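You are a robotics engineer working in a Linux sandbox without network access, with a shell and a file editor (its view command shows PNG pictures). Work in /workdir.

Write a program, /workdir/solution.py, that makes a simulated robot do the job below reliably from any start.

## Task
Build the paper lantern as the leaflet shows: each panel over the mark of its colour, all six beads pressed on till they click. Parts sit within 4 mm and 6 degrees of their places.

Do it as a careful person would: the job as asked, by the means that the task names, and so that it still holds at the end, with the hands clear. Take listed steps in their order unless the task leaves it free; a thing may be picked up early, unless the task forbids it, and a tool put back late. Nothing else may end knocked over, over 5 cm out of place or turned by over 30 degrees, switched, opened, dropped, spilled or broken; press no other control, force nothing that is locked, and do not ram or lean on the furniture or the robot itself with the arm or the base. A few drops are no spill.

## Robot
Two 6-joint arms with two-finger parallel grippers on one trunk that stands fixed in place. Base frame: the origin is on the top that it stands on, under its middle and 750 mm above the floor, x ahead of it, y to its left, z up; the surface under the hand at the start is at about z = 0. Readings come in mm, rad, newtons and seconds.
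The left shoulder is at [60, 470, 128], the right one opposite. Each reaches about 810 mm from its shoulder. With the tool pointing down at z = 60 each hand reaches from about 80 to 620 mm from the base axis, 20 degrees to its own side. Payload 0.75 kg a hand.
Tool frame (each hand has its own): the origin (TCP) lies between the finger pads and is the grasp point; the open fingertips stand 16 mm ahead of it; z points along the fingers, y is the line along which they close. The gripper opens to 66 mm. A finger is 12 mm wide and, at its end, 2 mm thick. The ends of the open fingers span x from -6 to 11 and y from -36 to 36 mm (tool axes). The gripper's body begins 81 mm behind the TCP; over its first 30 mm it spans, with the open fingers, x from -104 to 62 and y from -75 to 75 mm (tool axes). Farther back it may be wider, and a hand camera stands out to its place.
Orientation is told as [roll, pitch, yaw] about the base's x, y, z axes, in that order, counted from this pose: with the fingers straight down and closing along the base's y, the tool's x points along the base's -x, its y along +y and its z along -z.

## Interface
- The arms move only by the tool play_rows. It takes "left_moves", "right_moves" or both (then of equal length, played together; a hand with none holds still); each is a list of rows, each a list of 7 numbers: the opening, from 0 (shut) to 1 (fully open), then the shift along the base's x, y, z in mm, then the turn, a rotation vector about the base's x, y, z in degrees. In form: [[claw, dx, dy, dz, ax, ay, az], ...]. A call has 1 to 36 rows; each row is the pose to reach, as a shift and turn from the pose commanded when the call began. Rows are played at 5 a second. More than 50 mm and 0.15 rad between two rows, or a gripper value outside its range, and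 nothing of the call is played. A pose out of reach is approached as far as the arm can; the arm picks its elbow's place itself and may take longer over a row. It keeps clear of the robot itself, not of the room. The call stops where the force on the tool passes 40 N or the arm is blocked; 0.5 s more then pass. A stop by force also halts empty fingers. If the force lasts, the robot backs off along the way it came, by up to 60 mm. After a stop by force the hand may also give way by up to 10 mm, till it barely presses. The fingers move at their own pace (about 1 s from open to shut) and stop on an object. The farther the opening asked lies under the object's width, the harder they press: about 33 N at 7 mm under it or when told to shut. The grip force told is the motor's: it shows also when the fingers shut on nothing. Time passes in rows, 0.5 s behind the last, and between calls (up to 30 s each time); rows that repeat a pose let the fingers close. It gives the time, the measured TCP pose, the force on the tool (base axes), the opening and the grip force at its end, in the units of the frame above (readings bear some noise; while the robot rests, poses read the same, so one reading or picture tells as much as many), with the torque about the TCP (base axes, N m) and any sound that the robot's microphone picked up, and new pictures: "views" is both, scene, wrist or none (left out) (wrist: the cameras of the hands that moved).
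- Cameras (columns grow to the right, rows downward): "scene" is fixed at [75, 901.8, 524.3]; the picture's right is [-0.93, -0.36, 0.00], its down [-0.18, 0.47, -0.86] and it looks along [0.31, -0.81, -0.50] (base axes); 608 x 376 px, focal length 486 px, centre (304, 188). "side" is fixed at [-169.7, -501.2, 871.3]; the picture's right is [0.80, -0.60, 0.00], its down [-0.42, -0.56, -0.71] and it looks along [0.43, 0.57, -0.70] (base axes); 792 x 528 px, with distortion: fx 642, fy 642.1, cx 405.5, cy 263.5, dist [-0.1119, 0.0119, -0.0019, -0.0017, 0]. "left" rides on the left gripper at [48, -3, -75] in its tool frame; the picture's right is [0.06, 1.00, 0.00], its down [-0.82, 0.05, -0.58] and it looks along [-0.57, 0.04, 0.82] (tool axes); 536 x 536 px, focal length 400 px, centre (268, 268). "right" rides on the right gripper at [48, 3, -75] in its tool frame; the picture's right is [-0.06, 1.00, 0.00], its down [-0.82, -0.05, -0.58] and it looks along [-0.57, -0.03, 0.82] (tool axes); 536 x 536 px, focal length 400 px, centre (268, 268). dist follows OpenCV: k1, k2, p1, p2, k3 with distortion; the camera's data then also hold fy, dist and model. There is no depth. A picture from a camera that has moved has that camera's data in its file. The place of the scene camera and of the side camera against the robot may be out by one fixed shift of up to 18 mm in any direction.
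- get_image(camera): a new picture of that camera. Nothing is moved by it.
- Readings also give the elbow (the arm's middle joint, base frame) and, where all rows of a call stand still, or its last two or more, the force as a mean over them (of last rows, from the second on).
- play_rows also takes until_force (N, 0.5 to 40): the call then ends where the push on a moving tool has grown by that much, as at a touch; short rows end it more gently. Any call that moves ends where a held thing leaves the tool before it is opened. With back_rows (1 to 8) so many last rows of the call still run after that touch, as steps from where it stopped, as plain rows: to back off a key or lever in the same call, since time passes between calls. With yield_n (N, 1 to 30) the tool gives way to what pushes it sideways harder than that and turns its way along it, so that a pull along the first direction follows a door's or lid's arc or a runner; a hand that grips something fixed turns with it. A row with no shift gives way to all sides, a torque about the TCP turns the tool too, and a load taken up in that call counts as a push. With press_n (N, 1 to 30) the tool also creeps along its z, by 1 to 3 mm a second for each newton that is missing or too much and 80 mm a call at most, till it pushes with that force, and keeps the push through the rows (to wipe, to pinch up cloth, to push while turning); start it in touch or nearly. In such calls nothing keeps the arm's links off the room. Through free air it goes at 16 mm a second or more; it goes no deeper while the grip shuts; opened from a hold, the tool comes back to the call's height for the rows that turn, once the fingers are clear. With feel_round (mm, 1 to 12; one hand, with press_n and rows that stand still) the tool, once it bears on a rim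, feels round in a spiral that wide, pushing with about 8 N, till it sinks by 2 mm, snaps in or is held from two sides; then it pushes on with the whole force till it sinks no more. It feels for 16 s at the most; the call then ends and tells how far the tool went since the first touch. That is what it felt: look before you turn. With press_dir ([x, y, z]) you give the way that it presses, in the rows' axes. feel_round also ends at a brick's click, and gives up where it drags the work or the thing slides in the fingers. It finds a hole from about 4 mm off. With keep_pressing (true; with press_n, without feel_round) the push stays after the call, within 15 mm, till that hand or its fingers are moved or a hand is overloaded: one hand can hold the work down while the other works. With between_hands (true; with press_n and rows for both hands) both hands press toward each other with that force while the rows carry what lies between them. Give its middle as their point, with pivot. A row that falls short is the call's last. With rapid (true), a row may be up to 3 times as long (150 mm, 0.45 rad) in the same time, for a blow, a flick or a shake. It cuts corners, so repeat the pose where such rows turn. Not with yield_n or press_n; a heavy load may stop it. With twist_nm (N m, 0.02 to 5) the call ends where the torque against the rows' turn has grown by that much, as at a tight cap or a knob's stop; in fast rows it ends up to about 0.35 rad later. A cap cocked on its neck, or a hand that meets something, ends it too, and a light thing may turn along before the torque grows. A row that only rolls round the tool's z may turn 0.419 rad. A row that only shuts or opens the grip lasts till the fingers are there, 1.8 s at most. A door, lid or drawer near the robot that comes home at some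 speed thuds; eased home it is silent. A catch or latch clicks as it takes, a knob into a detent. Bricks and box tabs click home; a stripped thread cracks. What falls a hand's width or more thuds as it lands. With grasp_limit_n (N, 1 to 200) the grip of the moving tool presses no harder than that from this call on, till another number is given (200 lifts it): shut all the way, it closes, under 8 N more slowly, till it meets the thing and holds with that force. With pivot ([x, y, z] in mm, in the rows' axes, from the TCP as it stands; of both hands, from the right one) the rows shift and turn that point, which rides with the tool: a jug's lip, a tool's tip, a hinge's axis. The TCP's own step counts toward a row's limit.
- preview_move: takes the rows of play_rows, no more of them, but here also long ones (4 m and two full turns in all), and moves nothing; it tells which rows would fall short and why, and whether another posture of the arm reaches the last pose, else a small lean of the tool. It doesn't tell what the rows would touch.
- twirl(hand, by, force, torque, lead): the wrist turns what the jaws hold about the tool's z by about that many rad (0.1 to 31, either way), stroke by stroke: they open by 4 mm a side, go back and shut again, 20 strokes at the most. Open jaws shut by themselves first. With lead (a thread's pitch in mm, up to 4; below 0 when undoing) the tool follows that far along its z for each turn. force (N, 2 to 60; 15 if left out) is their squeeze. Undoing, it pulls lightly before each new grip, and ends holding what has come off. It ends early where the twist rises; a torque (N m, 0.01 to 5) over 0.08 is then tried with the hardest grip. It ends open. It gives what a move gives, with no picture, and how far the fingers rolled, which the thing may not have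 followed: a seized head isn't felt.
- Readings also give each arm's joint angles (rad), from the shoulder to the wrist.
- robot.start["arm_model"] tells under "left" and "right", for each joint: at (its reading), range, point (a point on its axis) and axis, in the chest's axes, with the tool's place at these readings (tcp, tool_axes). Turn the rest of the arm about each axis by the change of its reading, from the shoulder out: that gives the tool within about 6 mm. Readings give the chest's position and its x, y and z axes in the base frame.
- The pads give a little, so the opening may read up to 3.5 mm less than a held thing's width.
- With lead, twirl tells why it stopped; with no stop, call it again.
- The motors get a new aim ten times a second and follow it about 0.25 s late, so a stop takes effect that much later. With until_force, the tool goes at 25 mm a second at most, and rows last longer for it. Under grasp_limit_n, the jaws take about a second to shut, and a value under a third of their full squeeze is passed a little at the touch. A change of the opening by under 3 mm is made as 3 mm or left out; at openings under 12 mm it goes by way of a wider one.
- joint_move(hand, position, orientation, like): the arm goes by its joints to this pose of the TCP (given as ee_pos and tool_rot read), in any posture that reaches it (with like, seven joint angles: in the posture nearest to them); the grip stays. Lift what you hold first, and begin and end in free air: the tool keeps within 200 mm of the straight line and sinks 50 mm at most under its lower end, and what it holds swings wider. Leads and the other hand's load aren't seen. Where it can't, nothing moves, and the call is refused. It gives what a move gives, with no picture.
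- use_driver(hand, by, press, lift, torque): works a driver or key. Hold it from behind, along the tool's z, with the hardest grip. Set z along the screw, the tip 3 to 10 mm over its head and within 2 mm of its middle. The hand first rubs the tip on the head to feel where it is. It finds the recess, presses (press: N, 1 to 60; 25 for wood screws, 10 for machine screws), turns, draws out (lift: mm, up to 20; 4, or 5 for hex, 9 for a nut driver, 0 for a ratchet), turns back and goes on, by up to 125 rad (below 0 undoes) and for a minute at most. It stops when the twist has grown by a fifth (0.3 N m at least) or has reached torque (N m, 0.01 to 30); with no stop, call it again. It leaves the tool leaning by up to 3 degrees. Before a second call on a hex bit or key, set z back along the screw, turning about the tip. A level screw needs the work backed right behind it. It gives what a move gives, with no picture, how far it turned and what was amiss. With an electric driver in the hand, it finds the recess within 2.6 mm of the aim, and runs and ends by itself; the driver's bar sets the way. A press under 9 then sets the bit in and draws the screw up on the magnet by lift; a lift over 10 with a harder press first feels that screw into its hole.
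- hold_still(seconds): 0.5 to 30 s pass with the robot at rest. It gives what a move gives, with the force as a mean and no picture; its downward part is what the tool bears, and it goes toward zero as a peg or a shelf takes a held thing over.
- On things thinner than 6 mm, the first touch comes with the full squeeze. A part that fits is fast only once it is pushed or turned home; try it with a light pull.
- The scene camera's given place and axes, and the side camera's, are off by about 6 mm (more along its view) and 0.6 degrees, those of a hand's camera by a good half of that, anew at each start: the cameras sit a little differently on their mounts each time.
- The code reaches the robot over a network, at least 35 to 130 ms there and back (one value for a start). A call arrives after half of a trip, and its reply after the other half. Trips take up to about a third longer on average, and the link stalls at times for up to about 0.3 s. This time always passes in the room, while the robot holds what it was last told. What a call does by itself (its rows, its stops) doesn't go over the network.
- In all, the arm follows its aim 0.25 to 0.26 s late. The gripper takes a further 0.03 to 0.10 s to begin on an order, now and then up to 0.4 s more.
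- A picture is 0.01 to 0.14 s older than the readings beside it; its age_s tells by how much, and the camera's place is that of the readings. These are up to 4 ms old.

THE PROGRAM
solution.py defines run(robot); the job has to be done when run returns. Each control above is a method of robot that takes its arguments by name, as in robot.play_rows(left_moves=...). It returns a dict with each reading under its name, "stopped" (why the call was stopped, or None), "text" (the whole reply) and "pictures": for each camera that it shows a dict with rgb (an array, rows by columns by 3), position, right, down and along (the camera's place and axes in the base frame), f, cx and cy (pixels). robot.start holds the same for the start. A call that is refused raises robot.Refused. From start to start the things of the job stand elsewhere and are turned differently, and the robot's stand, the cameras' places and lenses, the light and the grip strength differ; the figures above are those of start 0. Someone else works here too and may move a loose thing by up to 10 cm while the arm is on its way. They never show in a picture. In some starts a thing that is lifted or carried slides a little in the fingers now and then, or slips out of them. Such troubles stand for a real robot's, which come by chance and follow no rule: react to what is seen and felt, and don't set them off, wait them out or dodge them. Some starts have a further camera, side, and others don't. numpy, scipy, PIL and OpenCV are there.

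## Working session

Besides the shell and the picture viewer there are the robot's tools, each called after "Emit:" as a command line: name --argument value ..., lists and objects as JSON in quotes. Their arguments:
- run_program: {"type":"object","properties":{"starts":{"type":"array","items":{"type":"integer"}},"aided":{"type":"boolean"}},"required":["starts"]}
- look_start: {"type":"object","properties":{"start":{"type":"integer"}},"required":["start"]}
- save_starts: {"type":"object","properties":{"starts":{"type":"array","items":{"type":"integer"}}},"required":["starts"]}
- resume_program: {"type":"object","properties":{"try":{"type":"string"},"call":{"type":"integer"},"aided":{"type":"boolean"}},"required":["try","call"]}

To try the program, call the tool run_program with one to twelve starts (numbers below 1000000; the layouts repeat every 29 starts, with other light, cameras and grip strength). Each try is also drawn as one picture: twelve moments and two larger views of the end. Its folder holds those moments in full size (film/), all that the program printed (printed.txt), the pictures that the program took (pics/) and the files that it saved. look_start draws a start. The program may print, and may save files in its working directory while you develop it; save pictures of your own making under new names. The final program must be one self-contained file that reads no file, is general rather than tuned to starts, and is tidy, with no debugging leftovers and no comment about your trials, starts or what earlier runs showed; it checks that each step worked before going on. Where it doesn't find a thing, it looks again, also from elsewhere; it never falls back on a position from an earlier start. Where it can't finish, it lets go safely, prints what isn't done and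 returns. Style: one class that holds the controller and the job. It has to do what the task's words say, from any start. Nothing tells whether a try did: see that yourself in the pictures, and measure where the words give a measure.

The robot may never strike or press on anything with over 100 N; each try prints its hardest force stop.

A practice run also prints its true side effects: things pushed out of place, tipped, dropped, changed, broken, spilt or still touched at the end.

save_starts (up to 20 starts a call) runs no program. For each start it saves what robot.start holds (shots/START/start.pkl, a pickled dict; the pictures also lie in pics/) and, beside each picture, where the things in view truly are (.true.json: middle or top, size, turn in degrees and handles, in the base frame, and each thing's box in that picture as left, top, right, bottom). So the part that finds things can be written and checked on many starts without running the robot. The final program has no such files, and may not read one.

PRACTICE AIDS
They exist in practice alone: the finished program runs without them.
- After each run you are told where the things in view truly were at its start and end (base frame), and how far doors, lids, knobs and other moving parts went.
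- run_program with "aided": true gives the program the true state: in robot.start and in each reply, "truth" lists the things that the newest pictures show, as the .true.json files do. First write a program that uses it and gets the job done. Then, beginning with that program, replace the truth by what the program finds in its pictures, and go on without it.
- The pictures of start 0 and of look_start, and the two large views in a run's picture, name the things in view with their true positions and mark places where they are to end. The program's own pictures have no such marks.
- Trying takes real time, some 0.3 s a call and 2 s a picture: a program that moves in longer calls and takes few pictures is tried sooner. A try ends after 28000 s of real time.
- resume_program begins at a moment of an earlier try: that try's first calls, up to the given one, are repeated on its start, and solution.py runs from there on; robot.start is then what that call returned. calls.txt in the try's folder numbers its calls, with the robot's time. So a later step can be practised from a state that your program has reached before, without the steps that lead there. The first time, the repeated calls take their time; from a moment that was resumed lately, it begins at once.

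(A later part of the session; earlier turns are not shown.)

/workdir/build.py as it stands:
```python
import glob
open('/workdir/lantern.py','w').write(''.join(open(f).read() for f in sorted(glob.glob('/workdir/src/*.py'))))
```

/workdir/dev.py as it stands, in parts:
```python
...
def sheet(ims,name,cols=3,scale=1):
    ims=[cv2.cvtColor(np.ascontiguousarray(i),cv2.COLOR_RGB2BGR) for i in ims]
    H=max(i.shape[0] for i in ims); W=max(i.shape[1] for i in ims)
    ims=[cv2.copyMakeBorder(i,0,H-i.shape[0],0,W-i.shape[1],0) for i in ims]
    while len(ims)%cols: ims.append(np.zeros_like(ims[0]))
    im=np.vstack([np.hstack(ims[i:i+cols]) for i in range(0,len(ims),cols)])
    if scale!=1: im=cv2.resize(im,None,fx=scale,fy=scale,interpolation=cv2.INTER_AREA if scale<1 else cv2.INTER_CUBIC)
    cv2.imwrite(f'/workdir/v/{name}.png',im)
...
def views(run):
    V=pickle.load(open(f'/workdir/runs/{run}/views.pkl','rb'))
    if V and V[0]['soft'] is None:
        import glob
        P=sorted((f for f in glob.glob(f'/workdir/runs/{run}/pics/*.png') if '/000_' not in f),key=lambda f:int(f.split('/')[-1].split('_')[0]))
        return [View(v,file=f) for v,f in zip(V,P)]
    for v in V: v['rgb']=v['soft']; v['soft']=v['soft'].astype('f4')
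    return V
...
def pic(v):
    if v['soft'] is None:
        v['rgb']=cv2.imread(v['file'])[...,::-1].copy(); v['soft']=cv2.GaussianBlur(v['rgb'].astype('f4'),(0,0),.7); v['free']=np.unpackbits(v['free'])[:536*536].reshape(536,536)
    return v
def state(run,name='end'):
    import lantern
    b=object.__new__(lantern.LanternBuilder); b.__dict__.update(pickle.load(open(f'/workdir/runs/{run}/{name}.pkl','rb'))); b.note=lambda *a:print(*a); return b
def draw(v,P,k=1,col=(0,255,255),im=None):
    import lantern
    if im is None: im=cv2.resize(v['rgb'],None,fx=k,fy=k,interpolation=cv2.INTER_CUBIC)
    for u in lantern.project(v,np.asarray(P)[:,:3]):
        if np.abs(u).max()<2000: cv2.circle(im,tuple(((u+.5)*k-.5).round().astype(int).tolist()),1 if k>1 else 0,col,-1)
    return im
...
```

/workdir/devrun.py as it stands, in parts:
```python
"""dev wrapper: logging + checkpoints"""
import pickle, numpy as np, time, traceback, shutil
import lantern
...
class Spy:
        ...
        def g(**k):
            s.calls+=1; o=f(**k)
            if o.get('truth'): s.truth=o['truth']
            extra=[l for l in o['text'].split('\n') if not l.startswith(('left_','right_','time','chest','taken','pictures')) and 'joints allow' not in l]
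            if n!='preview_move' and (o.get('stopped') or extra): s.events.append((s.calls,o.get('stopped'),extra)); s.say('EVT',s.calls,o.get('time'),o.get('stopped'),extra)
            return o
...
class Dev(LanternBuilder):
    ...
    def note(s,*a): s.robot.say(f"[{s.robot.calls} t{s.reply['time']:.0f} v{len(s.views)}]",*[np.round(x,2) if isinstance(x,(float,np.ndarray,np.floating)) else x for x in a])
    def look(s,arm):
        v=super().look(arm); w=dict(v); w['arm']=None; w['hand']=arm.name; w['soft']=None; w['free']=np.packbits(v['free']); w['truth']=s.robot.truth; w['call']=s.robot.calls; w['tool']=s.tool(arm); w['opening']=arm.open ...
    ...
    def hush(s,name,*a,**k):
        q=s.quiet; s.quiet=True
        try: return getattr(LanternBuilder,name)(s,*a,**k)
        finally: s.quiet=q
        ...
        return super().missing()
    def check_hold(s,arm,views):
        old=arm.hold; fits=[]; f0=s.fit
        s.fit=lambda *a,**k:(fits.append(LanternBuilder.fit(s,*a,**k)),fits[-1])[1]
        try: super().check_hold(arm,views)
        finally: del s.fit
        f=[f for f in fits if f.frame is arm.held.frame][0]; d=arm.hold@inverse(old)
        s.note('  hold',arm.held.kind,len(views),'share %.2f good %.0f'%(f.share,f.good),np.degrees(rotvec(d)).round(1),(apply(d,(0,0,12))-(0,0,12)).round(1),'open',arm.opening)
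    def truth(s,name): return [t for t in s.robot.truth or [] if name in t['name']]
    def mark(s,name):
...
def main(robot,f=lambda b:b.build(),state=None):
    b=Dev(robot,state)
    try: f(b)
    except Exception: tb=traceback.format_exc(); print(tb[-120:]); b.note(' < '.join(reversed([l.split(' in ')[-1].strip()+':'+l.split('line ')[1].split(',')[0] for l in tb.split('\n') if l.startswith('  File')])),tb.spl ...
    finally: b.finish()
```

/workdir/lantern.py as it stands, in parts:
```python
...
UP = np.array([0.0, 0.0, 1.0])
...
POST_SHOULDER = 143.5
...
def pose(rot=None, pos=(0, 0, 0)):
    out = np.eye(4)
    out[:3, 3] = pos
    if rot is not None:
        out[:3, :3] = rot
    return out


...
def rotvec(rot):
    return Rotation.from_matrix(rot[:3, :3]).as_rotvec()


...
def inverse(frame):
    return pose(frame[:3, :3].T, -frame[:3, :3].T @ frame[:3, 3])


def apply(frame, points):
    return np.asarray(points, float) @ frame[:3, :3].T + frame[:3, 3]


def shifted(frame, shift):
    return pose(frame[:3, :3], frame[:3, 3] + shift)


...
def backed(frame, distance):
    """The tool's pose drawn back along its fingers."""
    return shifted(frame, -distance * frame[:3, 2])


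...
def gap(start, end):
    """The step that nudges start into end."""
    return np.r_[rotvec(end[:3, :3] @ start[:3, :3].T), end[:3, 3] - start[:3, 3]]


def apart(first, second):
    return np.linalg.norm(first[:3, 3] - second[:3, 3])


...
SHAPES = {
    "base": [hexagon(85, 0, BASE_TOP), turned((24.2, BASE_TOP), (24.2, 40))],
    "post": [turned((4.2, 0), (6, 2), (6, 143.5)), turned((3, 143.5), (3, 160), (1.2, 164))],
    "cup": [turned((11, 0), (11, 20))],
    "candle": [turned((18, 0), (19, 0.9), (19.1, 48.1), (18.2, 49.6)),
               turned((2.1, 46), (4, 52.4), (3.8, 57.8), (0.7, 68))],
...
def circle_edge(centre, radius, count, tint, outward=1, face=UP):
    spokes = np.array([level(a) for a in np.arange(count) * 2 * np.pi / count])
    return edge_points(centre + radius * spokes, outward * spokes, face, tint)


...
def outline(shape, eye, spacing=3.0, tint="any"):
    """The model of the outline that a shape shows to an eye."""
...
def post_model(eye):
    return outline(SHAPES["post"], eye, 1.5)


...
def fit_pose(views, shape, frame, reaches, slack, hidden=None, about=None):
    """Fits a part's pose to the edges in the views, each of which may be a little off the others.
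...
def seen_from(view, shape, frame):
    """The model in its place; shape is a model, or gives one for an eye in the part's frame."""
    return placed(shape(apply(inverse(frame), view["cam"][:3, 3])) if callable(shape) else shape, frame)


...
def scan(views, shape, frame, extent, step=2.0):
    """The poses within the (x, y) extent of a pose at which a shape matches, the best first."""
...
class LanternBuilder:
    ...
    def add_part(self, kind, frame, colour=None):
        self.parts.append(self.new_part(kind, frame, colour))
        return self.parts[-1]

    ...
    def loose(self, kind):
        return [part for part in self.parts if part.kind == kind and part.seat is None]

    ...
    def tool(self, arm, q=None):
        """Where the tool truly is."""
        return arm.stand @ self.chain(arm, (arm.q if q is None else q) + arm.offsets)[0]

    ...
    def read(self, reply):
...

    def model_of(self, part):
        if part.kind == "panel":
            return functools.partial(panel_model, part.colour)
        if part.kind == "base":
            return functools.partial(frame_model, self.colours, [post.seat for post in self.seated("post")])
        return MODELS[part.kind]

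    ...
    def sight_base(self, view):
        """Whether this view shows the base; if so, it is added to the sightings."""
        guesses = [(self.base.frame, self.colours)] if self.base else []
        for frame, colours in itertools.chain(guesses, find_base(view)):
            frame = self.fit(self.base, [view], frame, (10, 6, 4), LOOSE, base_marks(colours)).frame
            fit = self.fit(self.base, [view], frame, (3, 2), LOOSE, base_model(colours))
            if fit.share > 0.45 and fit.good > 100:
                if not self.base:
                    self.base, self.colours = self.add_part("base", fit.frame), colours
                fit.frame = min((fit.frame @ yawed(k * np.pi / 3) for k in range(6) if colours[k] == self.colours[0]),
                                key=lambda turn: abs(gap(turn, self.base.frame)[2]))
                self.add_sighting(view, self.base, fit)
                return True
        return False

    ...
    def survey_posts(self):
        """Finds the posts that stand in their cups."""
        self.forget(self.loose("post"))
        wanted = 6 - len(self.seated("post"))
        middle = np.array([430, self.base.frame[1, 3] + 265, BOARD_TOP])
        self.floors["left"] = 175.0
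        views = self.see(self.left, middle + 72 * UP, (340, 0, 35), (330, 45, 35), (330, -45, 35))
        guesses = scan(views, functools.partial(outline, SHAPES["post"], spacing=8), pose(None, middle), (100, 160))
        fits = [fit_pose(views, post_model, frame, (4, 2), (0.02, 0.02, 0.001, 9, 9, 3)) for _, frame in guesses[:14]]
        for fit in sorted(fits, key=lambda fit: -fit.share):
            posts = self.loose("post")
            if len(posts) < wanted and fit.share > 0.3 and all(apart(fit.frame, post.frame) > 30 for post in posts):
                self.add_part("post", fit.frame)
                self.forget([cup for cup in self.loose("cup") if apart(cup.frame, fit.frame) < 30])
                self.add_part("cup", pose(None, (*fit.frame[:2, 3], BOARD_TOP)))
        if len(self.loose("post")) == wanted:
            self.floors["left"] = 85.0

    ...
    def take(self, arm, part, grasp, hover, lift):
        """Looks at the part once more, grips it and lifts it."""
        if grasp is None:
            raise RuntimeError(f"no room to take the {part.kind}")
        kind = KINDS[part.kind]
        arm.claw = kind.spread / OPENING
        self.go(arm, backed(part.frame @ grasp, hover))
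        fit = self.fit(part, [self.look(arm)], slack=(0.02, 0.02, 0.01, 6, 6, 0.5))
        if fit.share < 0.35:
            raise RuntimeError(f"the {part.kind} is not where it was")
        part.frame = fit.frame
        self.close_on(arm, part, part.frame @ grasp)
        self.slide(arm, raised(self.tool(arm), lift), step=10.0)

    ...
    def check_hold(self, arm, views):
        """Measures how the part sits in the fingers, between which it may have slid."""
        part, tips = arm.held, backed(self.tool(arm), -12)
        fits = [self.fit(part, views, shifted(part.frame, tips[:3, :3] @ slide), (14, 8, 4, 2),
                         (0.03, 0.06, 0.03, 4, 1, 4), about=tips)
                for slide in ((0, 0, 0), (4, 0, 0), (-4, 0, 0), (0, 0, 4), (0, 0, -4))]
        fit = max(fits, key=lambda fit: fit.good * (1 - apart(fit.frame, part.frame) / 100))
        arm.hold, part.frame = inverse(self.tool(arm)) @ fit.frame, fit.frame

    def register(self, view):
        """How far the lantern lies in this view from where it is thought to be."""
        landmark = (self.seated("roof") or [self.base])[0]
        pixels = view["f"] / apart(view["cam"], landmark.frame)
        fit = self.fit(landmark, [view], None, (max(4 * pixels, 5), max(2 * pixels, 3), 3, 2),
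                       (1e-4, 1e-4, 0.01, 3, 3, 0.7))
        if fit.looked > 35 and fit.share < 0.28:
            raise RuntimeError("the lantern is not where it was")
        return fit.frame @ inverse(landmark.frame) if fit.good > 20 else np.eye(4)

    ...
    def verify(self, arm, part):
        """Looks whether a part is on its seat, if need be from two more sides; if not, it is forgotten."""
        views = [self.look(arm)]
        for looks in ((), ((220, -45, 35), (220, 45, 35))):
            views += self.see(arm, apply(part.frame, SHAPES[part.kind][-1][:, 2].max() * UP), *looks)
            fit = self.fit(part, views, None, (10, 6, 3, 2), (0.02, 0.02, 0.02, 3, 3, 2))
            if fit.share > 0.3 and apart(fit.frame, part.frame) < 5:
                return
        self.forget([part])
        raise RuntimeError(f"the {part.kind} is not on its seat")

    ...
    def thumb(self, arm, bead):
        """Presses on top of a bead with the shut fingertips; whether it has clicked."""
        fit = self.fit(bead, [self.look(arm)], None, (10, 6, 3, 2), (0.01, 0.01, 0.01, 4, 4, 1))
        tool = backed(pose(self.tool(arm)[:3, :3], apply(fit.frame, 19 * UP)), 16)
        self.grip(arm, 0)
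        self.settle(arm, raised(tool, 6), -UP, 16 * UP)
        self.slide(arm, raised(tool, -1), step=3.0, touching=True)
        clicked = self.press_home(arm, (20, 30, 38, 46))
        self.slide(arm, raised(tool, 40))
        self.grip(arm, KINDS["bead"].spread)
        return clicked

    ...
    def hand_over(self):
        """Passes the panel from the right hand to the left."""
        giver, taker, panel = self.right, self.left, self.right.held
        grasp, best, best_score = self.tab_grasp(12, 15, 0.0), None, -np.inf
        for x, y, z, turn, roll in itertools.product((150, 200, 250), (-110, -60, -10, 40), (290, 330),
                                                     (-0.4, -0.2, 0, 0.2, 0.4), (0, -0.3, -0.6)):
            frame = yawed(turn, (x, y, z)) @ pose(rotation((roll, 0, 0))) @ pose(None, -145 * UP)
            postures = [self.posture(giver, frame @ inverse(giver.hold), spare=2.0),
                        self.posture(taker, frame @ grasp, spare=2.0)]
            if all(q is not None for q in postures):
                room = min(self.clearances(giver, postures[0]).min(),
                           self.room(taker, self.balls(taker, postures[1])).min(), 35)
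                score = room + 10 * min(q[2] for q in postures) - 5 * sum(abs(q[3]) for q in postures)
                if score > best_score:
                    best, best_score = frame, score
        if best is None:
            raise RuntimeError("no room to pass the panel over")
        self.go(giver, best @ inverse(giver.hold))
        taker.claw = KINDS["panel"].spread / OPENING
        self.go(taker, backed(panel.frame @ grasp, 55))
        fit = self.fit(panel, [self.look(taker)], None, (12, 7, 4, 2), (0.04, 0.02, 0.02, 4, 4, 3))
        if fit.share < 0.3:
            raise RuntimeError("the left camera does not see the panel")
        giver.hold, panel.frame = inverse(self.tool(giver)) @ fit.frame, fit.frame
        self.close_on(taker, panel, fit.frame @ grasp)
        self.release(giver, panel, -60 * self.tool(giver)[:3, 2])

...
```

View /workdir/v/a.png

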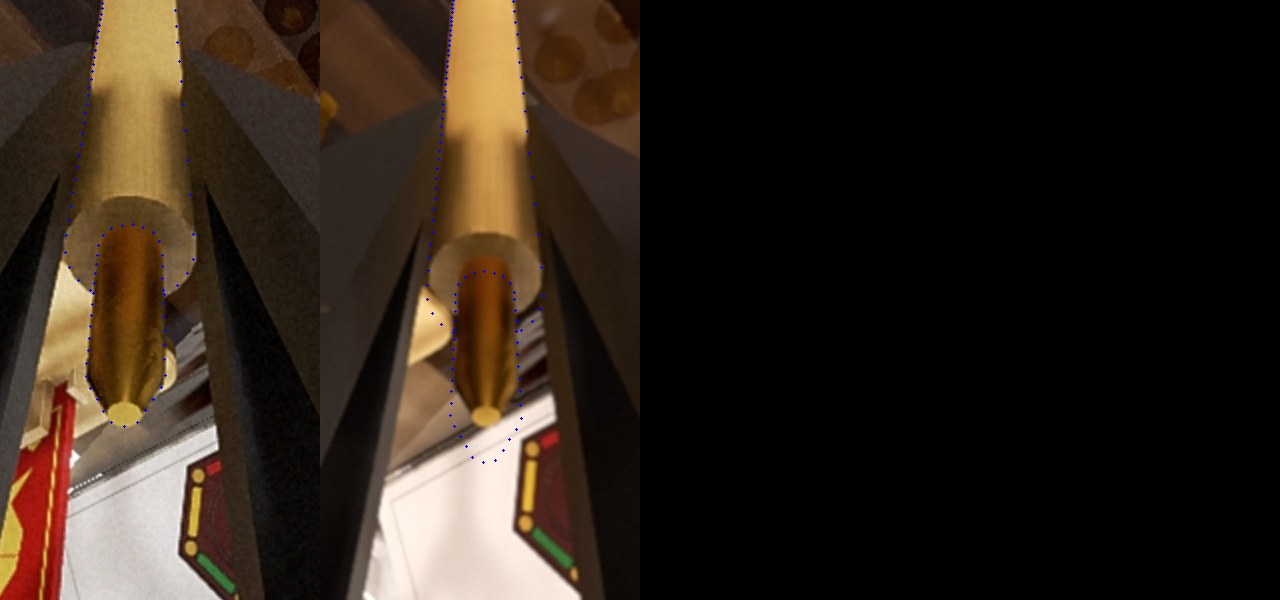

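```bash
cd /workdir; cat > t11.py <<'E'
from dev import *
from lantern import *
def pm(eye):
    body, pin = outline(SHAPES["post"], eye, 0.7), outline(SHAPES["post"][1:], eye, 0.7)
    model = np.vstack([body[body[:,2] < 143.6], pin[(pin[:,2] > 144) | (eye[2] > 150)]])
    ends = np.abs(model[:, 2:3] - (0, 143.5, 162)).min(1) < 2.5
    return np.vstack([model[ends | (np.arange(len(model)) % 6 == 0)], circle_edge(164*UP, 1.3, 10, "any")])
ims=[]
for n in (3,4,5,6,7,9,10):
    V=views(f'033_start{n}'); out=[]
    for k,v in enumerate(V):
        if v['held']:
            pic(v); F=v['held'][0][1]; tips=backed(v['tool'],-12); r=[]
            F=shifted(F,v['tool'][:3,3]-apply(F,136*UP))
            fits=[fit_pose([v],pm,shifted(F,tips[:3,:3]@s),(14,8,4,2),(.03,.06,.03,4,1,4),about=tips) for s in ((0,0,0),(4,0,0),(-4,0,0),(0,0,4),(0,0,-4))]
            f=max(fits,key=lambda f:f.good*(1-apart(f.frame,F)/100)); p=apply(inverse(v['tool'])@f.frame,136*UP)
            out.append('%.2f(%.1f,%.1f)'%(f.share,p[0],p[2]))
            if abs(p[2])>2.5 or f.share<.55: ims.append(draw(v,seen_from(v,pm,f.frame),2,(0,0,255))[400:860,430:650])
    print(n,*out)
sheet(ims[:6],'a',6,1.0)
E
python3 t11.py
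```

```text
3 0.77(-2.7,-0.9) 0.69(-2.7,-1.1) 0.80(-1.6,-1.5) 0.76(-1.7,-0.6) 0.68(-0.5,0.6) 0.72(-2.4,2.1) 0.78(-1.6,2.4)
4 0.78(-2.5,-0.4) 0.78(-1.6,-0.5) 0.76(-2.5,0.3) 0.80(-2.4,0.1) 0.76(-1.2,3.0) 0.74(-1.2,0.6)
5 0.51(-2.2,0.6) 0.60(-1.9,-4.3) 0.51(-1.5,-4.2) 0.61(-1.3,-5.0) 0.63(-1.2,2.6) 0.64(-0.1,1.4)
6 0.72(-1.2,-0.5) 0.71(-0.6,1.5) 0.70(-2.4,1.3) 0.76(0.8,1.8) 0.68(-0.4,1.2) 0.74(-1.2,0.3)
7 0.75(-0.5,0.1) 0.76(0.8,1.6) 0.70(-2.6,0.6) 0.78(-0.9,0.5) 0.80(-1.8,0.2) 0.77(-0.0,0.4)
9 0.79(-1.4,0.6) 0.80(-1.3,2.3) 0.77(-2.9,0.9) 0.83(0.1,1.9) 0.79(-2.0,-1.6) 0.81(-1.5,0.9)
10 0.78(-2.4,2.1) 0.74(-1.2,0.3) 0.73(-3.1,0.6) 0.81(0.5,2.1) 0.73(-2.1,0.9) 0.76(-2.4,0.2)
```

View /workdir/v/a.png

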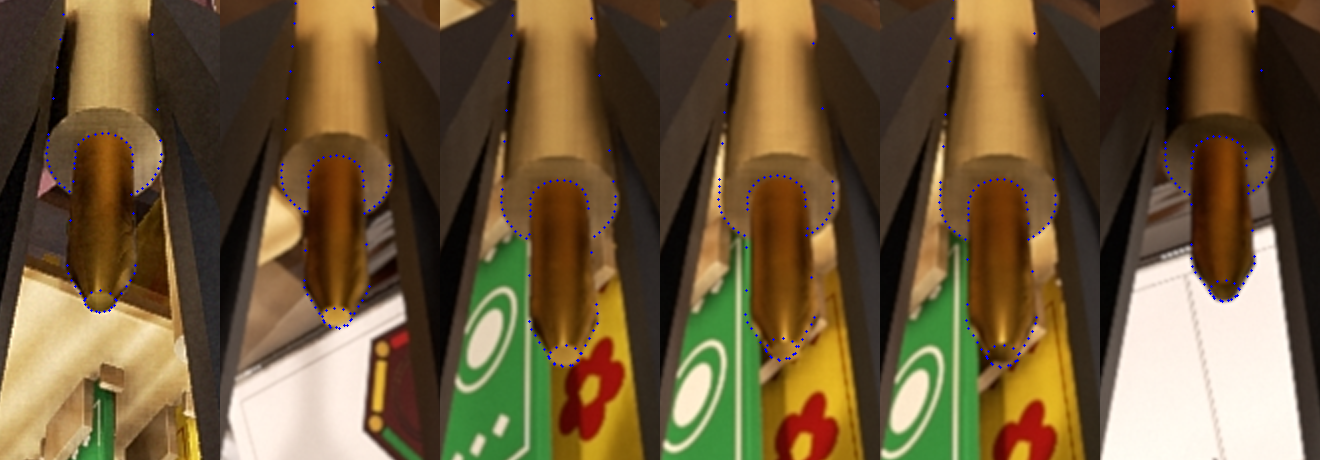

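```bash
cd /workdir; cat > ed.py <<'E'
def sub(f,a,b,n=1):
    f='/workdir/'+f; s=open(f).read(); assert s.count(a)>=1,(f,a); open(f,'w').write(s.replace(a,b) if n==0 else s.replace(a,b,n))
def between(f,a,z,b):
    """replace from a up to (not including) z"""
    f='/workdir/'+f; s=open(f).read(); i=s.index(a); j=s.index(z,i+1); open(f,'w').write(s[:i]+b+s[j:])
A,B,C,D,E,F='src/a_head.py','src/b_vision.py','src/c_control.py','src/d_find.py','src/e_hand.py','src/f_job.py'
E
python3 - <<'X'
from ed import *
sub(B,'''    return outline(SHAPES["post"], eye, 1.5)
''','''    """The outlines of the post and its pin, densest at their ends."""
    body, pin = outline(SHAPES["post"], eye, 0.7), outline(SHAPES["post"][1:], eye, 0.7)
    model = np.vstack([body[body[:, 2] < 143.6], pin[(pin[:, 2] > 144) | (eye[2] > 150)]])
    at_end = np.abs(model[:, 2:3] - (0, POST_SHOULDER, 162)).min(1) < 2.5
    return np.vstack([model[at_end | (np.arange(len(model)) % 5 == 0)], circle_edge(164 * UP, 1.3, 10, "any")])
''')
sub(C,"fit.share > 0.45 and fit.good > 100","fit.share > 0.36 and fit.good > 100",0)
sub(C,'''    def model_of(self, part):''','''    def locate(self, part, views, slack, about=None):
        """The best of the fits begun at the part's pose and beside it: level, or in the x-z plane of about."""
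        ways = np.eye(3)[:2] if about is None else about[:3, :3].T[::2]
        fits = [self.fit(part, views, shifted(part.frame, shift), (14, 8, 4, 2), slack, about=about)
                for shift in (np.zeros(3), *(4 * ways), *(-4 * ways))]
        return max(fits, key=lambda fit: fit.good * (1 - apart(fit.frame, part.frame) / 100))

    def model_of(self, part):''')
between(E,"        part, tips = arm.held, backed","    def register",'''        fit = self.locate(arm.held, views, (0.03, 0.06, 0.03, 4, 1, 4), backed(self.tool(arm), -12))
        arm.hold, arm.held.frame = inverse(self.tool(arm)) @ fit.frame, fit.frame

''')
sub(E,"fit = self.fit(part, [self.look(arm)], slack=(0.02, 0.02, 0.01, 6, 6, 0.5))\n        if fit.share < 0.35:","fit = self.locate(part, [self.look(arm)], (0.02, 0.02, 0.01, 6, 6, 0.5))\n        if fit.share < 0.3:")
sub(E,"fit = self.fit(part, views, None, (10, 6, 3, 2), (0.02, 0.02, 0.02, 3, 3, 2))","fit = self.locate(part, views, (0.02, 0.02, 0.02, 3, 3, 2))")
sub(F,"fit = self.fit(panel, [self.look(taker)], None, (12, 7, 4, 2), (0.04, 0.02, 0.02, 4, 4, 3))","fit = self.locate(panel, [self.look(taker)], (0.04, 0.02, 0.02, 4, 4, 3))")
sub(F,"fit = self.fit(bead, [self.look(arm)], None, (10, 6, 3, 2), (0.01, 0.01, 0.01, 4, 4, 1))","fit = self.locate(bead, [self.look(arm)], (0.01, 0.01, 0.01, 4, 4, 1))")
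between(D,"        fits = [fit_pose(views, post_model","                self.add_part(\"post\"",'''        for score, frame in guesses[:20]:
            fit = fit_pose(views, post_model, frame, (4, 2), (0.02, 0.02, 0.001, 9, 9, 3))
            posts = self.loose("post")
            if len(posts) < wanted and score + fit.share > 0.95 and all(apart(frame, post.frame) > 35 for post in posts):
''')
between('devrun.py',"    def check_hold","    def truth",'''    def check_hold(s,arm,views):
        old=arm.hold; super().check_hold(arm,views); d=arm.hold@inverse(old)
        s.note('  hold',arm.held.kind,np.degrees(rotvec(d)).round(1),(apply(d,(0,0,12))-(0,0,12)).round(1),'open',arm.opening)
    def locate(s,part,views,*a,**k):
        f=s.hush('locate',part,views,*a,**k); g=gap(part.frame,f.frame)
        s.note('  locate',sys._getframe(1).f_code.co_name,part.kind,len(views),'share %.2f good %.0f'%(f.share,f.good),np.degrees(g[:3]).round(1),g[3:].round(1)); return f
''')
sub('devrun.py','import pickle,','import sys, pickle,')
X
python3 build.py; cat > t11.py <<'E'
from dev import *
from lantern import *
for n in (3,5,6,9):
    V=views(f'033_start{n}'); b=state(f'033_start{n}'); k=[k for k,v in enumerate(V) if any(p=='post' for p,F in v['parts'])][0]; vs=[pic(v) for v in V[k-3:k]]
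    middle=np.array([430,b.base.frame[1,3]+265,8])
    G=scan(vs,functools.partial(outline,SHAPES['post'],spacing=8),pose(None,middle),(100,160))
    out=[];seen=[]
    for s,F in G[:20]:
        if any(apart(F,g)<35 for g in seen): continue
        seen.append(F); f=fit_pose(vs,post_model,F,(4,2),(.02,.02,.001,9,9,3)); out.append('%d,%d,%d:%.2f/%.2f'%(*f.frame[:3,3],s,f.share))
    print(n,*out)
E
python3 t11.py; cat > solution.py <<'E'
import sys; sys.path.insert(0,'/workdir')
from devrun import *
def run(robot): main(robot)
E
```

```text
3 468,358,7:0.87/0.48 465,509,8:0.83/0.48 466,434,8:0.83/0.48 406,358,7:0.80/0.55 407,434,8:0.77/0.48 406,508,8:0.77/0.46 426,311,7:0.55/0.14 492,324,9:0.52/0.24
5 469,359,6:0.86/0.31 472,509,7:0.80/0.40 472,433,7:0.77/0.34 413,435,8:0.76/0.32 411,359,8:0.75/0.47 413,508,8:0.72/0.36 502,318,7:0.55/0.18
6 411,427,7:0.85/0.50 467,351,7:0.84/0.53 471,501,7:0.82/0.46 407,352,7:0.82/0.57 470,426,7:0.82/0.50 409,502,7:0.76/0.46 500,305,8:0.61/0.19 436,545,7:0.56/0.17
9 472,298,8:0.87/0.56 473,373,7:0.86/0.57 476,448,7:0.85/0.58 416,450,7:0.83/0.49 412,299,8:0.83/0.50 414,374,7:0.81/0.55 505,268,7:0.62/0.34
```

```bash
cd /workdir; sed -i 's/score + fit.share > 0.95/score + fit.share > 1.0/' src/d_find.py; python3 build.py
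```

```text
(no output)
```

Emit:
run_program --starts '[5,8,12,17]' --aided true

```text
start 5: the program ran to its end; ended at 1617 s after 916 calls; force stops 0; side effects: none; picture: runs/034_start5/film.png
truly, at the start (base frame, mm): lantern base middle [293.0, 174.0, 20.0], turned -90.0 degrees; bamboo post middle [469.0, 503.0, 90.0], turned -90.0 degrees; bamboo post middle [469.0, 428.0, 90.0], turned -90.0 degrees; bamboo post middle [468.0, 353.0, 90.0], turned -90.0 degrees; bamboo post middle [409.0, 503.0, 90.0], turned -90.0 degrees; bamboo post middle [409.0, 428.0, 90.0], turned -90.0 degrees; bamboo post middle [408.0, 353.0, 90.0], turned -90.0 degrees; battery candle middle [201.0, 425.0, 42.0], turned -18.0 degrees; lantern roof middle [226.0, -87.0, 30.0], turned -18.0 degrees; red lantern panel middle [463.0, -56.0, 84.0], turned -92.0 degrees; yellow lantern panel middle [417.0, -55.0, 84.0], turned -92.0 degrees; green lantern panel middle [371.0, -54.0, 84.0], turned -92.0 degrees; red lantern panel middle [414.0, -145.0, 84.0], turned -92.0 degrees; yellow lantern panel middle [368.0, -144.0, 84.0], turned -92.0 degrees; green lantern panel middle [460.0, -146.0, 84.0], turned -92.0 degrees; gold bead middle [242.0, 502.0, 18.0], turned 59.0 degrees
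truly, at the end (base frame, mm): lantern base middle [293.0, 174.0, 20.0], turned -90.0 degrees; bamboo post middle [222.0, 216.0, 90.0], turned -157.0 degrees; bamboo post middle [221.0, 134.0, 90.0], turned -158.0 degrees; bamboo post middle [292.0, 92.0, 90.0], turned -157.0 degrees; bamboo post middle [293.0, 256.0, 90.0], turned -138.0 degrees; bamboo post middle [364.0, 215.0, 90.0], turned -121.0 degrees; bamboo post middle [364.0, 132.0, 90.0], turned -121.0 degrees; battery candle middle [293.0, 174.0, 66.0], turned 137.0 degrees; lantern roof middle [293.0, 174.0, 174.0], turned 30.0 degrees; red lantern panel middle [221.0, 175.0, 100.0], turned -91.0 degrees; yellow lantern panel middle [329.0, 235.0, 100.0], turned -30.0 degrees; green lantern panel middle [328.0, 113.0, 100.0], turned 29.0 degrees; red lantern panel middle [364.0, 173.0, 100.0], turned -91.0 degrees; yellow lantern panel middle [257.0, 113.0, 100.0], turned -30.0 degrees; green lantern panel middle [258.0, 236.0, 100.0], turned 30.0 degrees; gold bead middle [364.0, 215.0, 170.0], turned 16.0 degrees
Trouble 157 the candle is not where it was
Trouble 224 no clear way
Trouble 259 the candle does not go on
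Trouble 529 the bead is not where it was
Trouble 608 the bead is not where it was
Trouble 630 the bead is not where it was
Trouble 683 the bead is not where it was
The lantern is built.

start 8: the program ran to its end; ended at 1770 s after 1011 calls; force stops 0; side effects: none; picture: runs/034_start8/film.png
truly, at the start (base frame, mm): lantern base middle [280.0, 165.0, 20.0], turned -83.0 degrees; bamboo post middle [470.0, 505.0, 90.0], turned -90.0 degrees; bamboo post middle [470.0, 430.0, 90.0], turned -90.0 degrees; bamboo post middle [470.0, 355.0, 90.0], turned -90.0 degrees; bamboo post middle [410.0, 505.0, 90.0], turned -90.0 degrees; bamboo post middle [410.0, 430.0, 90.0], turned -90.0 degrees; bamboo post middle [410.0, 355.0, 90.0], turned -90.0 degrees; battery candle middle [256.0, 355.0, 42.0], turned -167.0 degrees; lantern roof middle [181.0, -109.0, 30.0], turned 174.0 degrees; red lantern panel middle [474.0, -77.0, 84.0], turned -93.0 degrees; yellow lantern panel middle [428.0, -75.0, 84.0], turned -93.0 degrees; green lantern panel middle [383.0, -73.0, 84.0], turned -93.0 degrees; red lantern panel middle [424.0, -165.0, 84.0], turned -93.0 degrees; yellow lantern panel middle [378.0, -163.0, 84.0], turned -93.0 degrees; green lantern panel middle [470.0, -167.0, 84.0], turned -93.0 degrees; gold bead middle [316.0, 572.0, 9.0], turned -57.0 degrees
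truly, at the end (base frame, mm): lantern base middle [280.0, 165.0, 20.0], turned -83.0 degrees; bamboo post middle [270.0, 246.0, 90.0], turned -133.0 degrees; bamboo post middle [346.0, 214.0, 90.0], turned -133.0 degrees; bamboo post middle [355.0, 133.0, 90.0], turned -133.0 degrees; bamboo post middle [204.0, 197.0, 90.0], turned -155.0 degrees; bamboo post middle [214.0, 116.0, 90.0], turned -154.0 degrees; bamboo post middle [289.0, 83.0, 90.0], turned -133.0 degrees; battery candle middle [279.0, 164.0, 66.0], turned 166.0 degrees; lantern roof middle [279.0, 165.0, 174.0], turned -143.0 degrees; red lantern panel middle [209.0, 156.0, 100.0], turned -84.0 degrees; yellow lantern panel middle [307.0, 231.0, 100.0], turned -23.0 degrees; green lantern panel middle [322.0, 109.0, 100.0], turned -144.0 degrees; red lantern panel middle [349.0, 173.0, 100.0], turned -83.0 degrees; yellow lantern panel middle [252.0, 99.0, 100.0], turned -24.0 degrees; green lantern panel middle [236.0, 221.0, 100.0], turned 36.0 degrees; gold bead middle [270.0, 246.0, 170.0], turned -102.0 degrees
Trouble 202 the candle does not go on
Trouble 294 the fingers missed the bead
Trouble 326 no room to take the bead
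Trouble 354 no room to take the bead
Trouble 382 no room to take the bead
The lantern is built.

start 12: the program ran to its end; ended at 1276 s after 942 calls; force stops 0; side effects: pl panel0 is still touched; picture: runs/034_start12/film.png
truly, at the start (base frame, mm): lantern base middle [295.0, 192.0, 20.0], turned -88.0 degrees; bamboo post middle [470.0, 505.0, 90.0], turned -90.0 degrees; bamboo post middle [470.0, 430.0, 90.0], turned -90.0 degrees; bamboo post middle [470.0, 355.0, 90.0], turned -90.0 degrees; bamboo post middle [410.0, 505.0, 90.0], turned -90.0 degrees; bamboo post middle [410.0, 430.0, 90.0], turned -90.0 degrees; bamboo post middle [410.0, 355.0, 90.0], turned -90.0 degrees; battery candle middle [290.0, 438.0, 42.0], turned -21.0 degrees; lantern roof middle [224.0, -154.0, 30.0], turned 170.0 degrees; red lantern panel middle [481.0, -59.0, 84.0], turned -88.0 degrees; yellow lantern panel middle [435.0, -60.0, 84.0], turned -88.0 degrees; green lantern panel middle [389.0, -62.0, 84.0], turned -88.0 degrees; red lantern panel middle [438.0, -150.0, 84.0], turned -88.0 degrees; yellow lantern panel middle [392.0, -152.0, 84.0], turned -88.0 degrees; green lantern panel middle [484.0, -149.0, 84.0], turned -88.0 degrees; gold bead middle [177.0, 513.0, 9.0], turned 95.0 degrees
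truly, at the end (base frame, mm): lantern base middle [297.0, 194.0, 20.0], turned -90.0 degrees; bamboo post middle [225.0, 235.0, 90.0], turned -140.0 degrees; bamboo post middle [226.0, 153.0, 90.0], turned -141.0 degrees; bamboo post middle [297.0, 112.0, 90.0], turned -141.0 degrees; bamboo post middle [296.0, 276.0, 90.0], turned -140.0 degrees; bamboo post middle [368.0, 236.0, 90.0], turned -140.0 degrees; bamboo post middle [368.0, 153.0, 90.0], turned -121.0 degrees; battery candle middle [297.0, 193.0, 66.0], turned -56.0 degrees; lantern roof middle [297.0, 194.0, 174.0], turned -150.0 degrees; red lantern panel middle [151.0, -148.0, 276.0], turned -78.0 degrees; yellow lantern panel middle [435.0, -61.0, 84.0], turned -88.0 degrees; green lantern panel middle [389.0, -62.0, 84.0], turned -88.0 degrees; red lantern panel middle [368.0, 194.0, 100.0], turned -90.0 degrees; yellow lantern panel middle [391.0, -152.0, 84.0], turned -88.0 degrees; green lantern panel middle [483.0, -149.0, 84.0], turned -88.0 degrees; gold bead middle [226.0, 153.0, 170.0], turned 27.0 degrees
Trouble 379 the fingers missed the bead
Trouble 881 the panel does not enter the base
Trouble 921 no clear way
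Trouble 924 no clear way
Trouble 928 no clear way
Trouble 932 no clear way
Trouble 936 no clear way
Trouble 940 no clear way
^^^
  File "/workdir/lantern.py", line 941, in travel
    raise RuntimeError("no clear way")
RuntimeError: no clear way

start 17: the program ran to its end; ended at 1458 s after 903 calls; force stops 0; side effects: none; picture: runs/034_start17/film.png
truly, at the start (base frame, mm): lantern base middle [218.0, 223.0, 20.0], turned -104.0 degrees; bamboo post middle [462.0, 553.0, 90.0], turned -92.0 degrees; bamboo post middle [460.0, 479.0, 90.0], turned -92.0 degrees; bamboo post middle [458.0, 404.0, 90.0], turned -92.0 degrees; bamboo post middle [403.0, 555.0, 90.0], turned -92.0 degrees; bamboo post middle [400.0, 480.0, 90.0], turned -92.0 degrees; bamboo post middle [398.0, 405.0, 90.0], turned -92.0 degrees; battery candle middle [282.0, 654.0, 19.0], turned -175.0 degrees; lantern roof middle [207.0, -63.0, 30.0], turned -98.0 degrees; red lantern panel middle [483.0, -14.0, 84.0], turned -92.0 degrees; yellow lantern panel middle [437.0, -13.0, 84.0], turned -92.0 degrees; green lantern panel middle [391.0, -12.0, 84.0], turned -92.0 degrees; red lantern panel middle [434.0, -103.0, 84.0], turned -92.0 degrees; yellow lantern panel middle [388.0, -102.0, 84.0], turned -92.0 degrees; green lantern panel middle [480.0, -104.0, 84.0], turned -92.0 degrees; gold bead middle [223.0, 396.0, 18.0], turned 102.0 degrees
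truly, at the end (base frame, mm): lantern base middle [218.0, 223.0, 20.0], turned -104.0 degrees; bamboo post middle [159.0, 280.0, 90.0], turned -174.0 degrees; bamboo post middle [139.0, 200.0, 90.0], turned -174.0 degrees; bamboo post middle [198.0, 143.0, 90.0], turned -154.0 degrees; bamboo post middle [238.0, 302.0, 90.0], turned -154.0 degrees; bamboo post middle [297.0, 245.0, 90.0], turned -134.0 degrees; bamboo post middle [277.0, 166.0, 90.0], turned -137.0 degrees; battery candle middle [218.0, 222.0, 66.0], turned -89.0 degrees; lantern roof middle [218.0, 223.0, 174.0], turned -104.0 degrees; red lantern panel middle [149.0, 240.0, 100.0], turned -104.0 degrees; yellow lantern panel middle [268.0, 274.0, 100.0], turned -44.0 degrees; green lantern panel middle [238.0, 155.0, 100.0], turned 16.0 degrees; red lantern panel middle [287.0, 206.0, 100.0], turned -104.0 degrees; yellow lantern panel middle [170.0, 171.0, 100.0], turned -44.0 degrees; green lantern panel middle [198.0, 291.0, 100.0], turned 16.0 degrees; gold bead middle [277.0, 166.0, 170.0], turned 82.0 degrees
Trouble 399 the bead is not where it was
Trouble 824 the panel does not enter the base
Trouble 843 the panel does not enter the base
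The lantern is built.
```

```bash
cd /workdir
cat > lg.sh <<'E'
#!/bin/bash
# lg.sh RUN FROM TO [exclude-regex]
awk -v a=$2 -v b=$3 '{n=$1; if(n=="EVT") n=$2; gsub(/\[/,"",n); if(n+0>=a && n+0<=b) print}' /workdir/runs/$1/dbg.txt | grep -v "${4:-CHECKPOINT}" | sed 's/ t[0-9]* v/ v/; s/  */ /g' | cut -c1-${W:-125}
E
chmod +x lg.sh; ./lg.sh 034_start5 140 285 'CHECKPOINT\|settle'; echo; ./lg.sh 034_start5 500 720 | grep "identify\|TROUBLE\|plan"
```

```text
[141 v35] locate verify post 1 share 0.66 good 54 [-0.5 -0.2 -0. ] [ 1.1 -2.3 0.1]
[157 v43] identify candle False [169.9 163. 28.7] tilt 90
[157 v43] TROUBLE the candle is not where it was take_upright:1507 < set_candle:1551 < build:1744
[173 v49] fit board 5 share 0.51 good 150 [-0. -0. 0.1] [ 0.1 -0.5 -0. ]
EVT 181 309.8 None ["left hand out of reach, approached as far as the arm can: row 29 (row 29: the arm would meet the robot's
[182 v52] identify candle True [204.7 427.7 8.4] tilt 0
[214 v52] plan left candle [205. 428. 8.] score -0.3 lean 22 cpu 6.2
[217 v53] locate take candle 1 share 0.73 good 91 [-0.3 0.2 0. ] [-0.3 -1.1 0.1]
[219 v53] slide lag [0.7 0.3 0.3] [1.2, -0.4, 2.4] open 54.4
[220 v53] grip left 0 -> 36.4 32.8
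[224 v53] TROUBLE no clear way travel:941 < go:947 < put:1388 < set_candle:1552 < build:1744
[233 v54] NO BASE
[235 v55] NO BASE
[241 v57] fit base 1 share 0.55 good 97 [ 0. -0. -0.1] [ 1.4 0.2 -0.3]
[241 v57] locate check_hold candle 1 share 0.69 good 75 [ 0.3 0.3 -0. ] [ 1.4 -0.7 -0.4]
[241 v57] hold candle [ 0.1 0.4 -0. ] [-1.7 0. 0.7] open 36.4
[245 v57] slide lag [-0.5 -1.4 5.6] [-7.4, 6.3, 20.0] open 36.4
[247 v58] fit base 1 share 0.53 good 96 [ 0. -0. 0.] [-0.3 -0.1 -0.1]
[247 v58] locate check_hold candle 1 share 0.65 good 70 [ 0.1 -0. 0.1] [ 0.7 1.1 -0.4]
[247 v58] hold candle [-0. -0. -0.1] [ 0. 0. -0.] open 36.4
[250 v58] slide lag [-0.8 -1.2 5.6] [-5.9, 8.1, 18.1] open 36.4
[252 v59] fit base 1 share 0.49 good 80 [ 0. -0. -0.] [ 0.4 -0.2 0.2]
[252 v59] locate check_hold candle 1 share 0.66 good 72 [ 0.1 0. -0.3] [ 1. 0.9 -0.3]
[252 v59] hold candle [ 0.2 -0. 0.2] [ 0. -0. -0.] open 36.4
[257 v59] slide lag [-0.9 -0.8 5.6] [-5.5, 5.9, 13.3] open 36.4
[259 v59] TROUBLE the candle does not go on put:1397 < set_candle:1552 < build:1744
[263 v60] NO BASE
[266 v61] NO BASE
[272 v63] fit base 1 share 0.57 good 100 [ 0. -0. -0.1] [ 1.5 0.4 -0.2]
[272 v63] locate check_hold candle 1 share 0.70 good 75 [ 0. -0. -0.1] [ 0.6 1. -0.3]
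[272 v63] hold candle [0. 0. 0.] [-0. -0. 0.1] open 36.4
[276 v63] slide lag [-0.7 -1.6 6. ] [-6.8, 4.5, 17.4] open 36.4
[278 v64] fit base 1 share 0.48 good 88 [ 0. -0. -0.] [-0.2 -0.3 0.1]
[278 v64] locate check_hold candle 1 share 0.64 good 69 [ 0. 0. -0.] [ 0.8 0.8 -0. ]
[278 v64] hold candle [0.1 0. 0. ] [ 0. -0. -0.1] open 36.4
[282 v64] slide lag [-0.4 0.2 1. ] [0.1, -1.6, 6.3] open 36.4
[283 v64] slide lag [-0.3 -0.2 2.5] [-3.3, 2.7, 7.5] open 36.4
[284 v64] grip left 54.0 -> 54.4 0.1

[504 v114] plan left bead [317. 359. 16.] score -7.1 lean 90 cpu 5.2
[526 v119] identify bead True [319.7 340.7 14. ] tilt 73
[527 v119] plan left bead [320. 341. 14.] score -5.8 lean 30 cpu 3.3
[529 v120] TROUBLE the bead is not where it was take:1331 < rearrange:1500 < take_upright:1511 < set_bead:1580 < build:1744
[551 v129] identify bead True [318.3 341. 15.4] tilt 88
[551 v129] plan left bead [318. 341. 15.] score -8.7 lean 50 cpu 2.4
[573 v134] identify bead True [325.5 350.5 7.5] tilt 0
[573 v134] plan left bead [325. 350. 7.] score -2.9 lean 0 cpu 1.9
[608 v142] identify bead False [409.1 506.3 6.9] tilt 0
[608 v142] TROUBLE the bead is not where it was take_upright:1507 < set_bead:1580 < build:1744
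[630 v151] identify bead False [409.1 506.2 6.8] tilt 0
[630 v151] TROUBLE the bead is not where it was take_upright:1507 < set_bead:1580 < build:1744
[652 v160] identify bead True [374.6 563.4 -1.1] tilt 0
[652 v160] plan left bead [375. 563. -1.] score -3.2 lean 0 cpu 1.2
[683 v168] identify bead False [336.6 566.6 -1. ] tilt 0
[683 v168] TROUBLE the bead is not where it was take_upright:1507 < set_bead:1580 < build:1744
[705 v177] identify bead True [336.9 566.8 -0.6] tilt 0
[705 v177] plan left bead [337. 567. -1.] score -2.3 lean 0 cpu 1.6
```

```bash
cd /workdir; ./lg.sh 034_start8 180 215 'CHECKPOINT\|settle\|locate' | head -24; echo; ./lg.sh 034_start8 270 440 'CHECKPOINT\|settle\|fit board'| head -50
```

```text
[186 v44] slide lag [ 0.1 -0.3 4.9] [-3.5, 7.3, 14.7] open 36.3
[188 v45] fit base 1 share 0.54 good 87 [-0. 0. 0.1] [-0. -0.1 -0.3]
[188 v45] hold candle [ 0. -0.1 0.2] [ 0. -0. -0.] open 36.3
[192 v45] slide lag [ 0.4 -0.6 5.7] [-3.8, 5.2, 15.1] open 36.3
[194 v46] fit base 1 share 0.47 good 78 [-0. 0. 0.1] [-0.1 -0. 0.2]
[194 v46] hold candle [0. 0.1 0. ] [0. 0. 0.] open 36.3
[200 v46] slide lag [ 0.1 -0.1 4.8] [-3.2, 5.3, 14.3] open 36.3
[202 v46] TROUBLE the candle does not go on put:1397 < set_candle:1552 < build:1744
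[206 v47] NO BASE
[209 v48] NO BASE
[215 v50] fit base 1 share 0.51 good 91 [-0. 0. 0.3] [-0.5 -0.7 -0.2]
[215 v50] hold candle [0.1 0. 0.1] [ 0. 0. -0.] open 36.3

[272 v68] fit roof 2 share 0.69 good 397 [ 0.1 -0. -0.4] [0.1 1. 0.8]
[281 v71] identify bead True [199.6 332. 7.5] tilt 86
[281 v71] plan left bead [200. 332. 8.] score -inf lean False cpu 1.4
[286 v71] plan left bead [200. 332. 8.] score -15.7 lean 57 cpu 3.7
[289 v72] locate take bead 1 share 0.79 good 51 [ 0. -0.4 0. ] [ 0.2 0.6 -0.2]
EVT 292 494.9 None ["left hand out of reach, approached as far as the arm can: row 3 (row 3: the arm would meet the robot's b
[292 v72] slide lag [-4.6 -1. 5.2] [-3.3, -1.1, 5.4] open 26.7
[293 v72] grip left 27.0 -> 26.7 0.1
[294 v72] TROUBLE the fingers missed the bead close_on:1343 < take:1333 < rearrange:1500 < take_upright:1511 < set_bead:1580 
[319 v81] identify bead True [199.9 331.8 7.4] tilt 85
[319 v81] plan left bead [200. 332. 7.] score -inf lean False cpu 1.5
[326 v81] plan left bead [200. 332. 7.] score -inf lean False cpu 3.0
[326 v81] TROUBLE no room to take the bead take:1325 < rearrange:1500 < take_upright:1511 < set_bead:1580 < build:1744
[353 v90] identify bead True [191. 365.2 -0.3] tilt 0
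[353 v90] plan left bead [191. 365. -0.] score -inf lean False cpu 0.6
[353 v90] plan left bead [191. 365. -0.] score -inf lean False cpu 1.7
[354 v90] plan left bead [191. 365. -0.] score -inf lean False cpu 3.4
[354 v90] TROUBLE no room to take the bead take:1325 < rearrange:1500 < take_upright:1511 < set_bead:1580 < build:1744
[381 v99] identify bead True [191. 365.2 -0.2] tilt 0
[381 v99] plan left bead [191. 365. -0.] score -inf lean False cpu 0.7
[381 v99] plan left bead [191. 365. -0.] score -inf lean False cpu 1.6
[382 v99] plan left bead [191. 365. -0.] score -inf lean False cpu 3.0
[382 v99] TROUBLE no room to take the bead take:1325 < rearrange:1500 < take_upright:1511 < set_bead:1580 < build:1744
[407 v108] identify bead True [227.4 477.4 8. ] tilt 0
[420 v108] plan left bead [227. 477. 8.] score -1.6 lean 0 cpu 2.7
[423 v109] locate take bead 1 share 0.72 good 43 [ 0.3 -0.4 -0. ] [ 0.2 -0.2 -0.1]
[426 v109] slide lag [-0.1 0.4 0.6] [1.4, -1.4, 2.6] open 26.7
[427 v109] grip left 0 -> 15.8 33.2
[431 v110] fit roof 1 share 0.57 good 64 [ 0. -0. 0.4] [-1.1 -1.2 -0.2]
[431 v110] locate check_hold bead 1 share 0.90 good 31 [ 0.9 0.3 -0. ] [-0.4 -0.1 0.1]
[431 v110] hold bead [-0.2 0.8 -0.1] [ 0.3 -0.4 -0.2] open 15.8
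[434 v110] slide lag [ 0.5 -3.2 7.1] [2.3, -2.4, 11.2] open 15.8
[436 v111] fit roof 1 share 0.54 good 54 [ 0. -0. 0.2] [ 0.1 -0.1 0.1]
[436 v111] locate check_hold bead 1 share 0.91 good 30 [-0.6 -0.7 -0. ] [ 0.2 -0.2 0.4]
[436 v111] hold bead [-0.1 -0.9 -0.1] [ 0.1 -0. -0.3] open 15.8
[439 v111] slide lag [-0. -0.5 0.6] [3.1, -2.9, 2.6] open 15.8
[440 v111] slide lag [ 0.3 -1.8 2.6] [3.7, -4.3, 9.6] open 15.8
```

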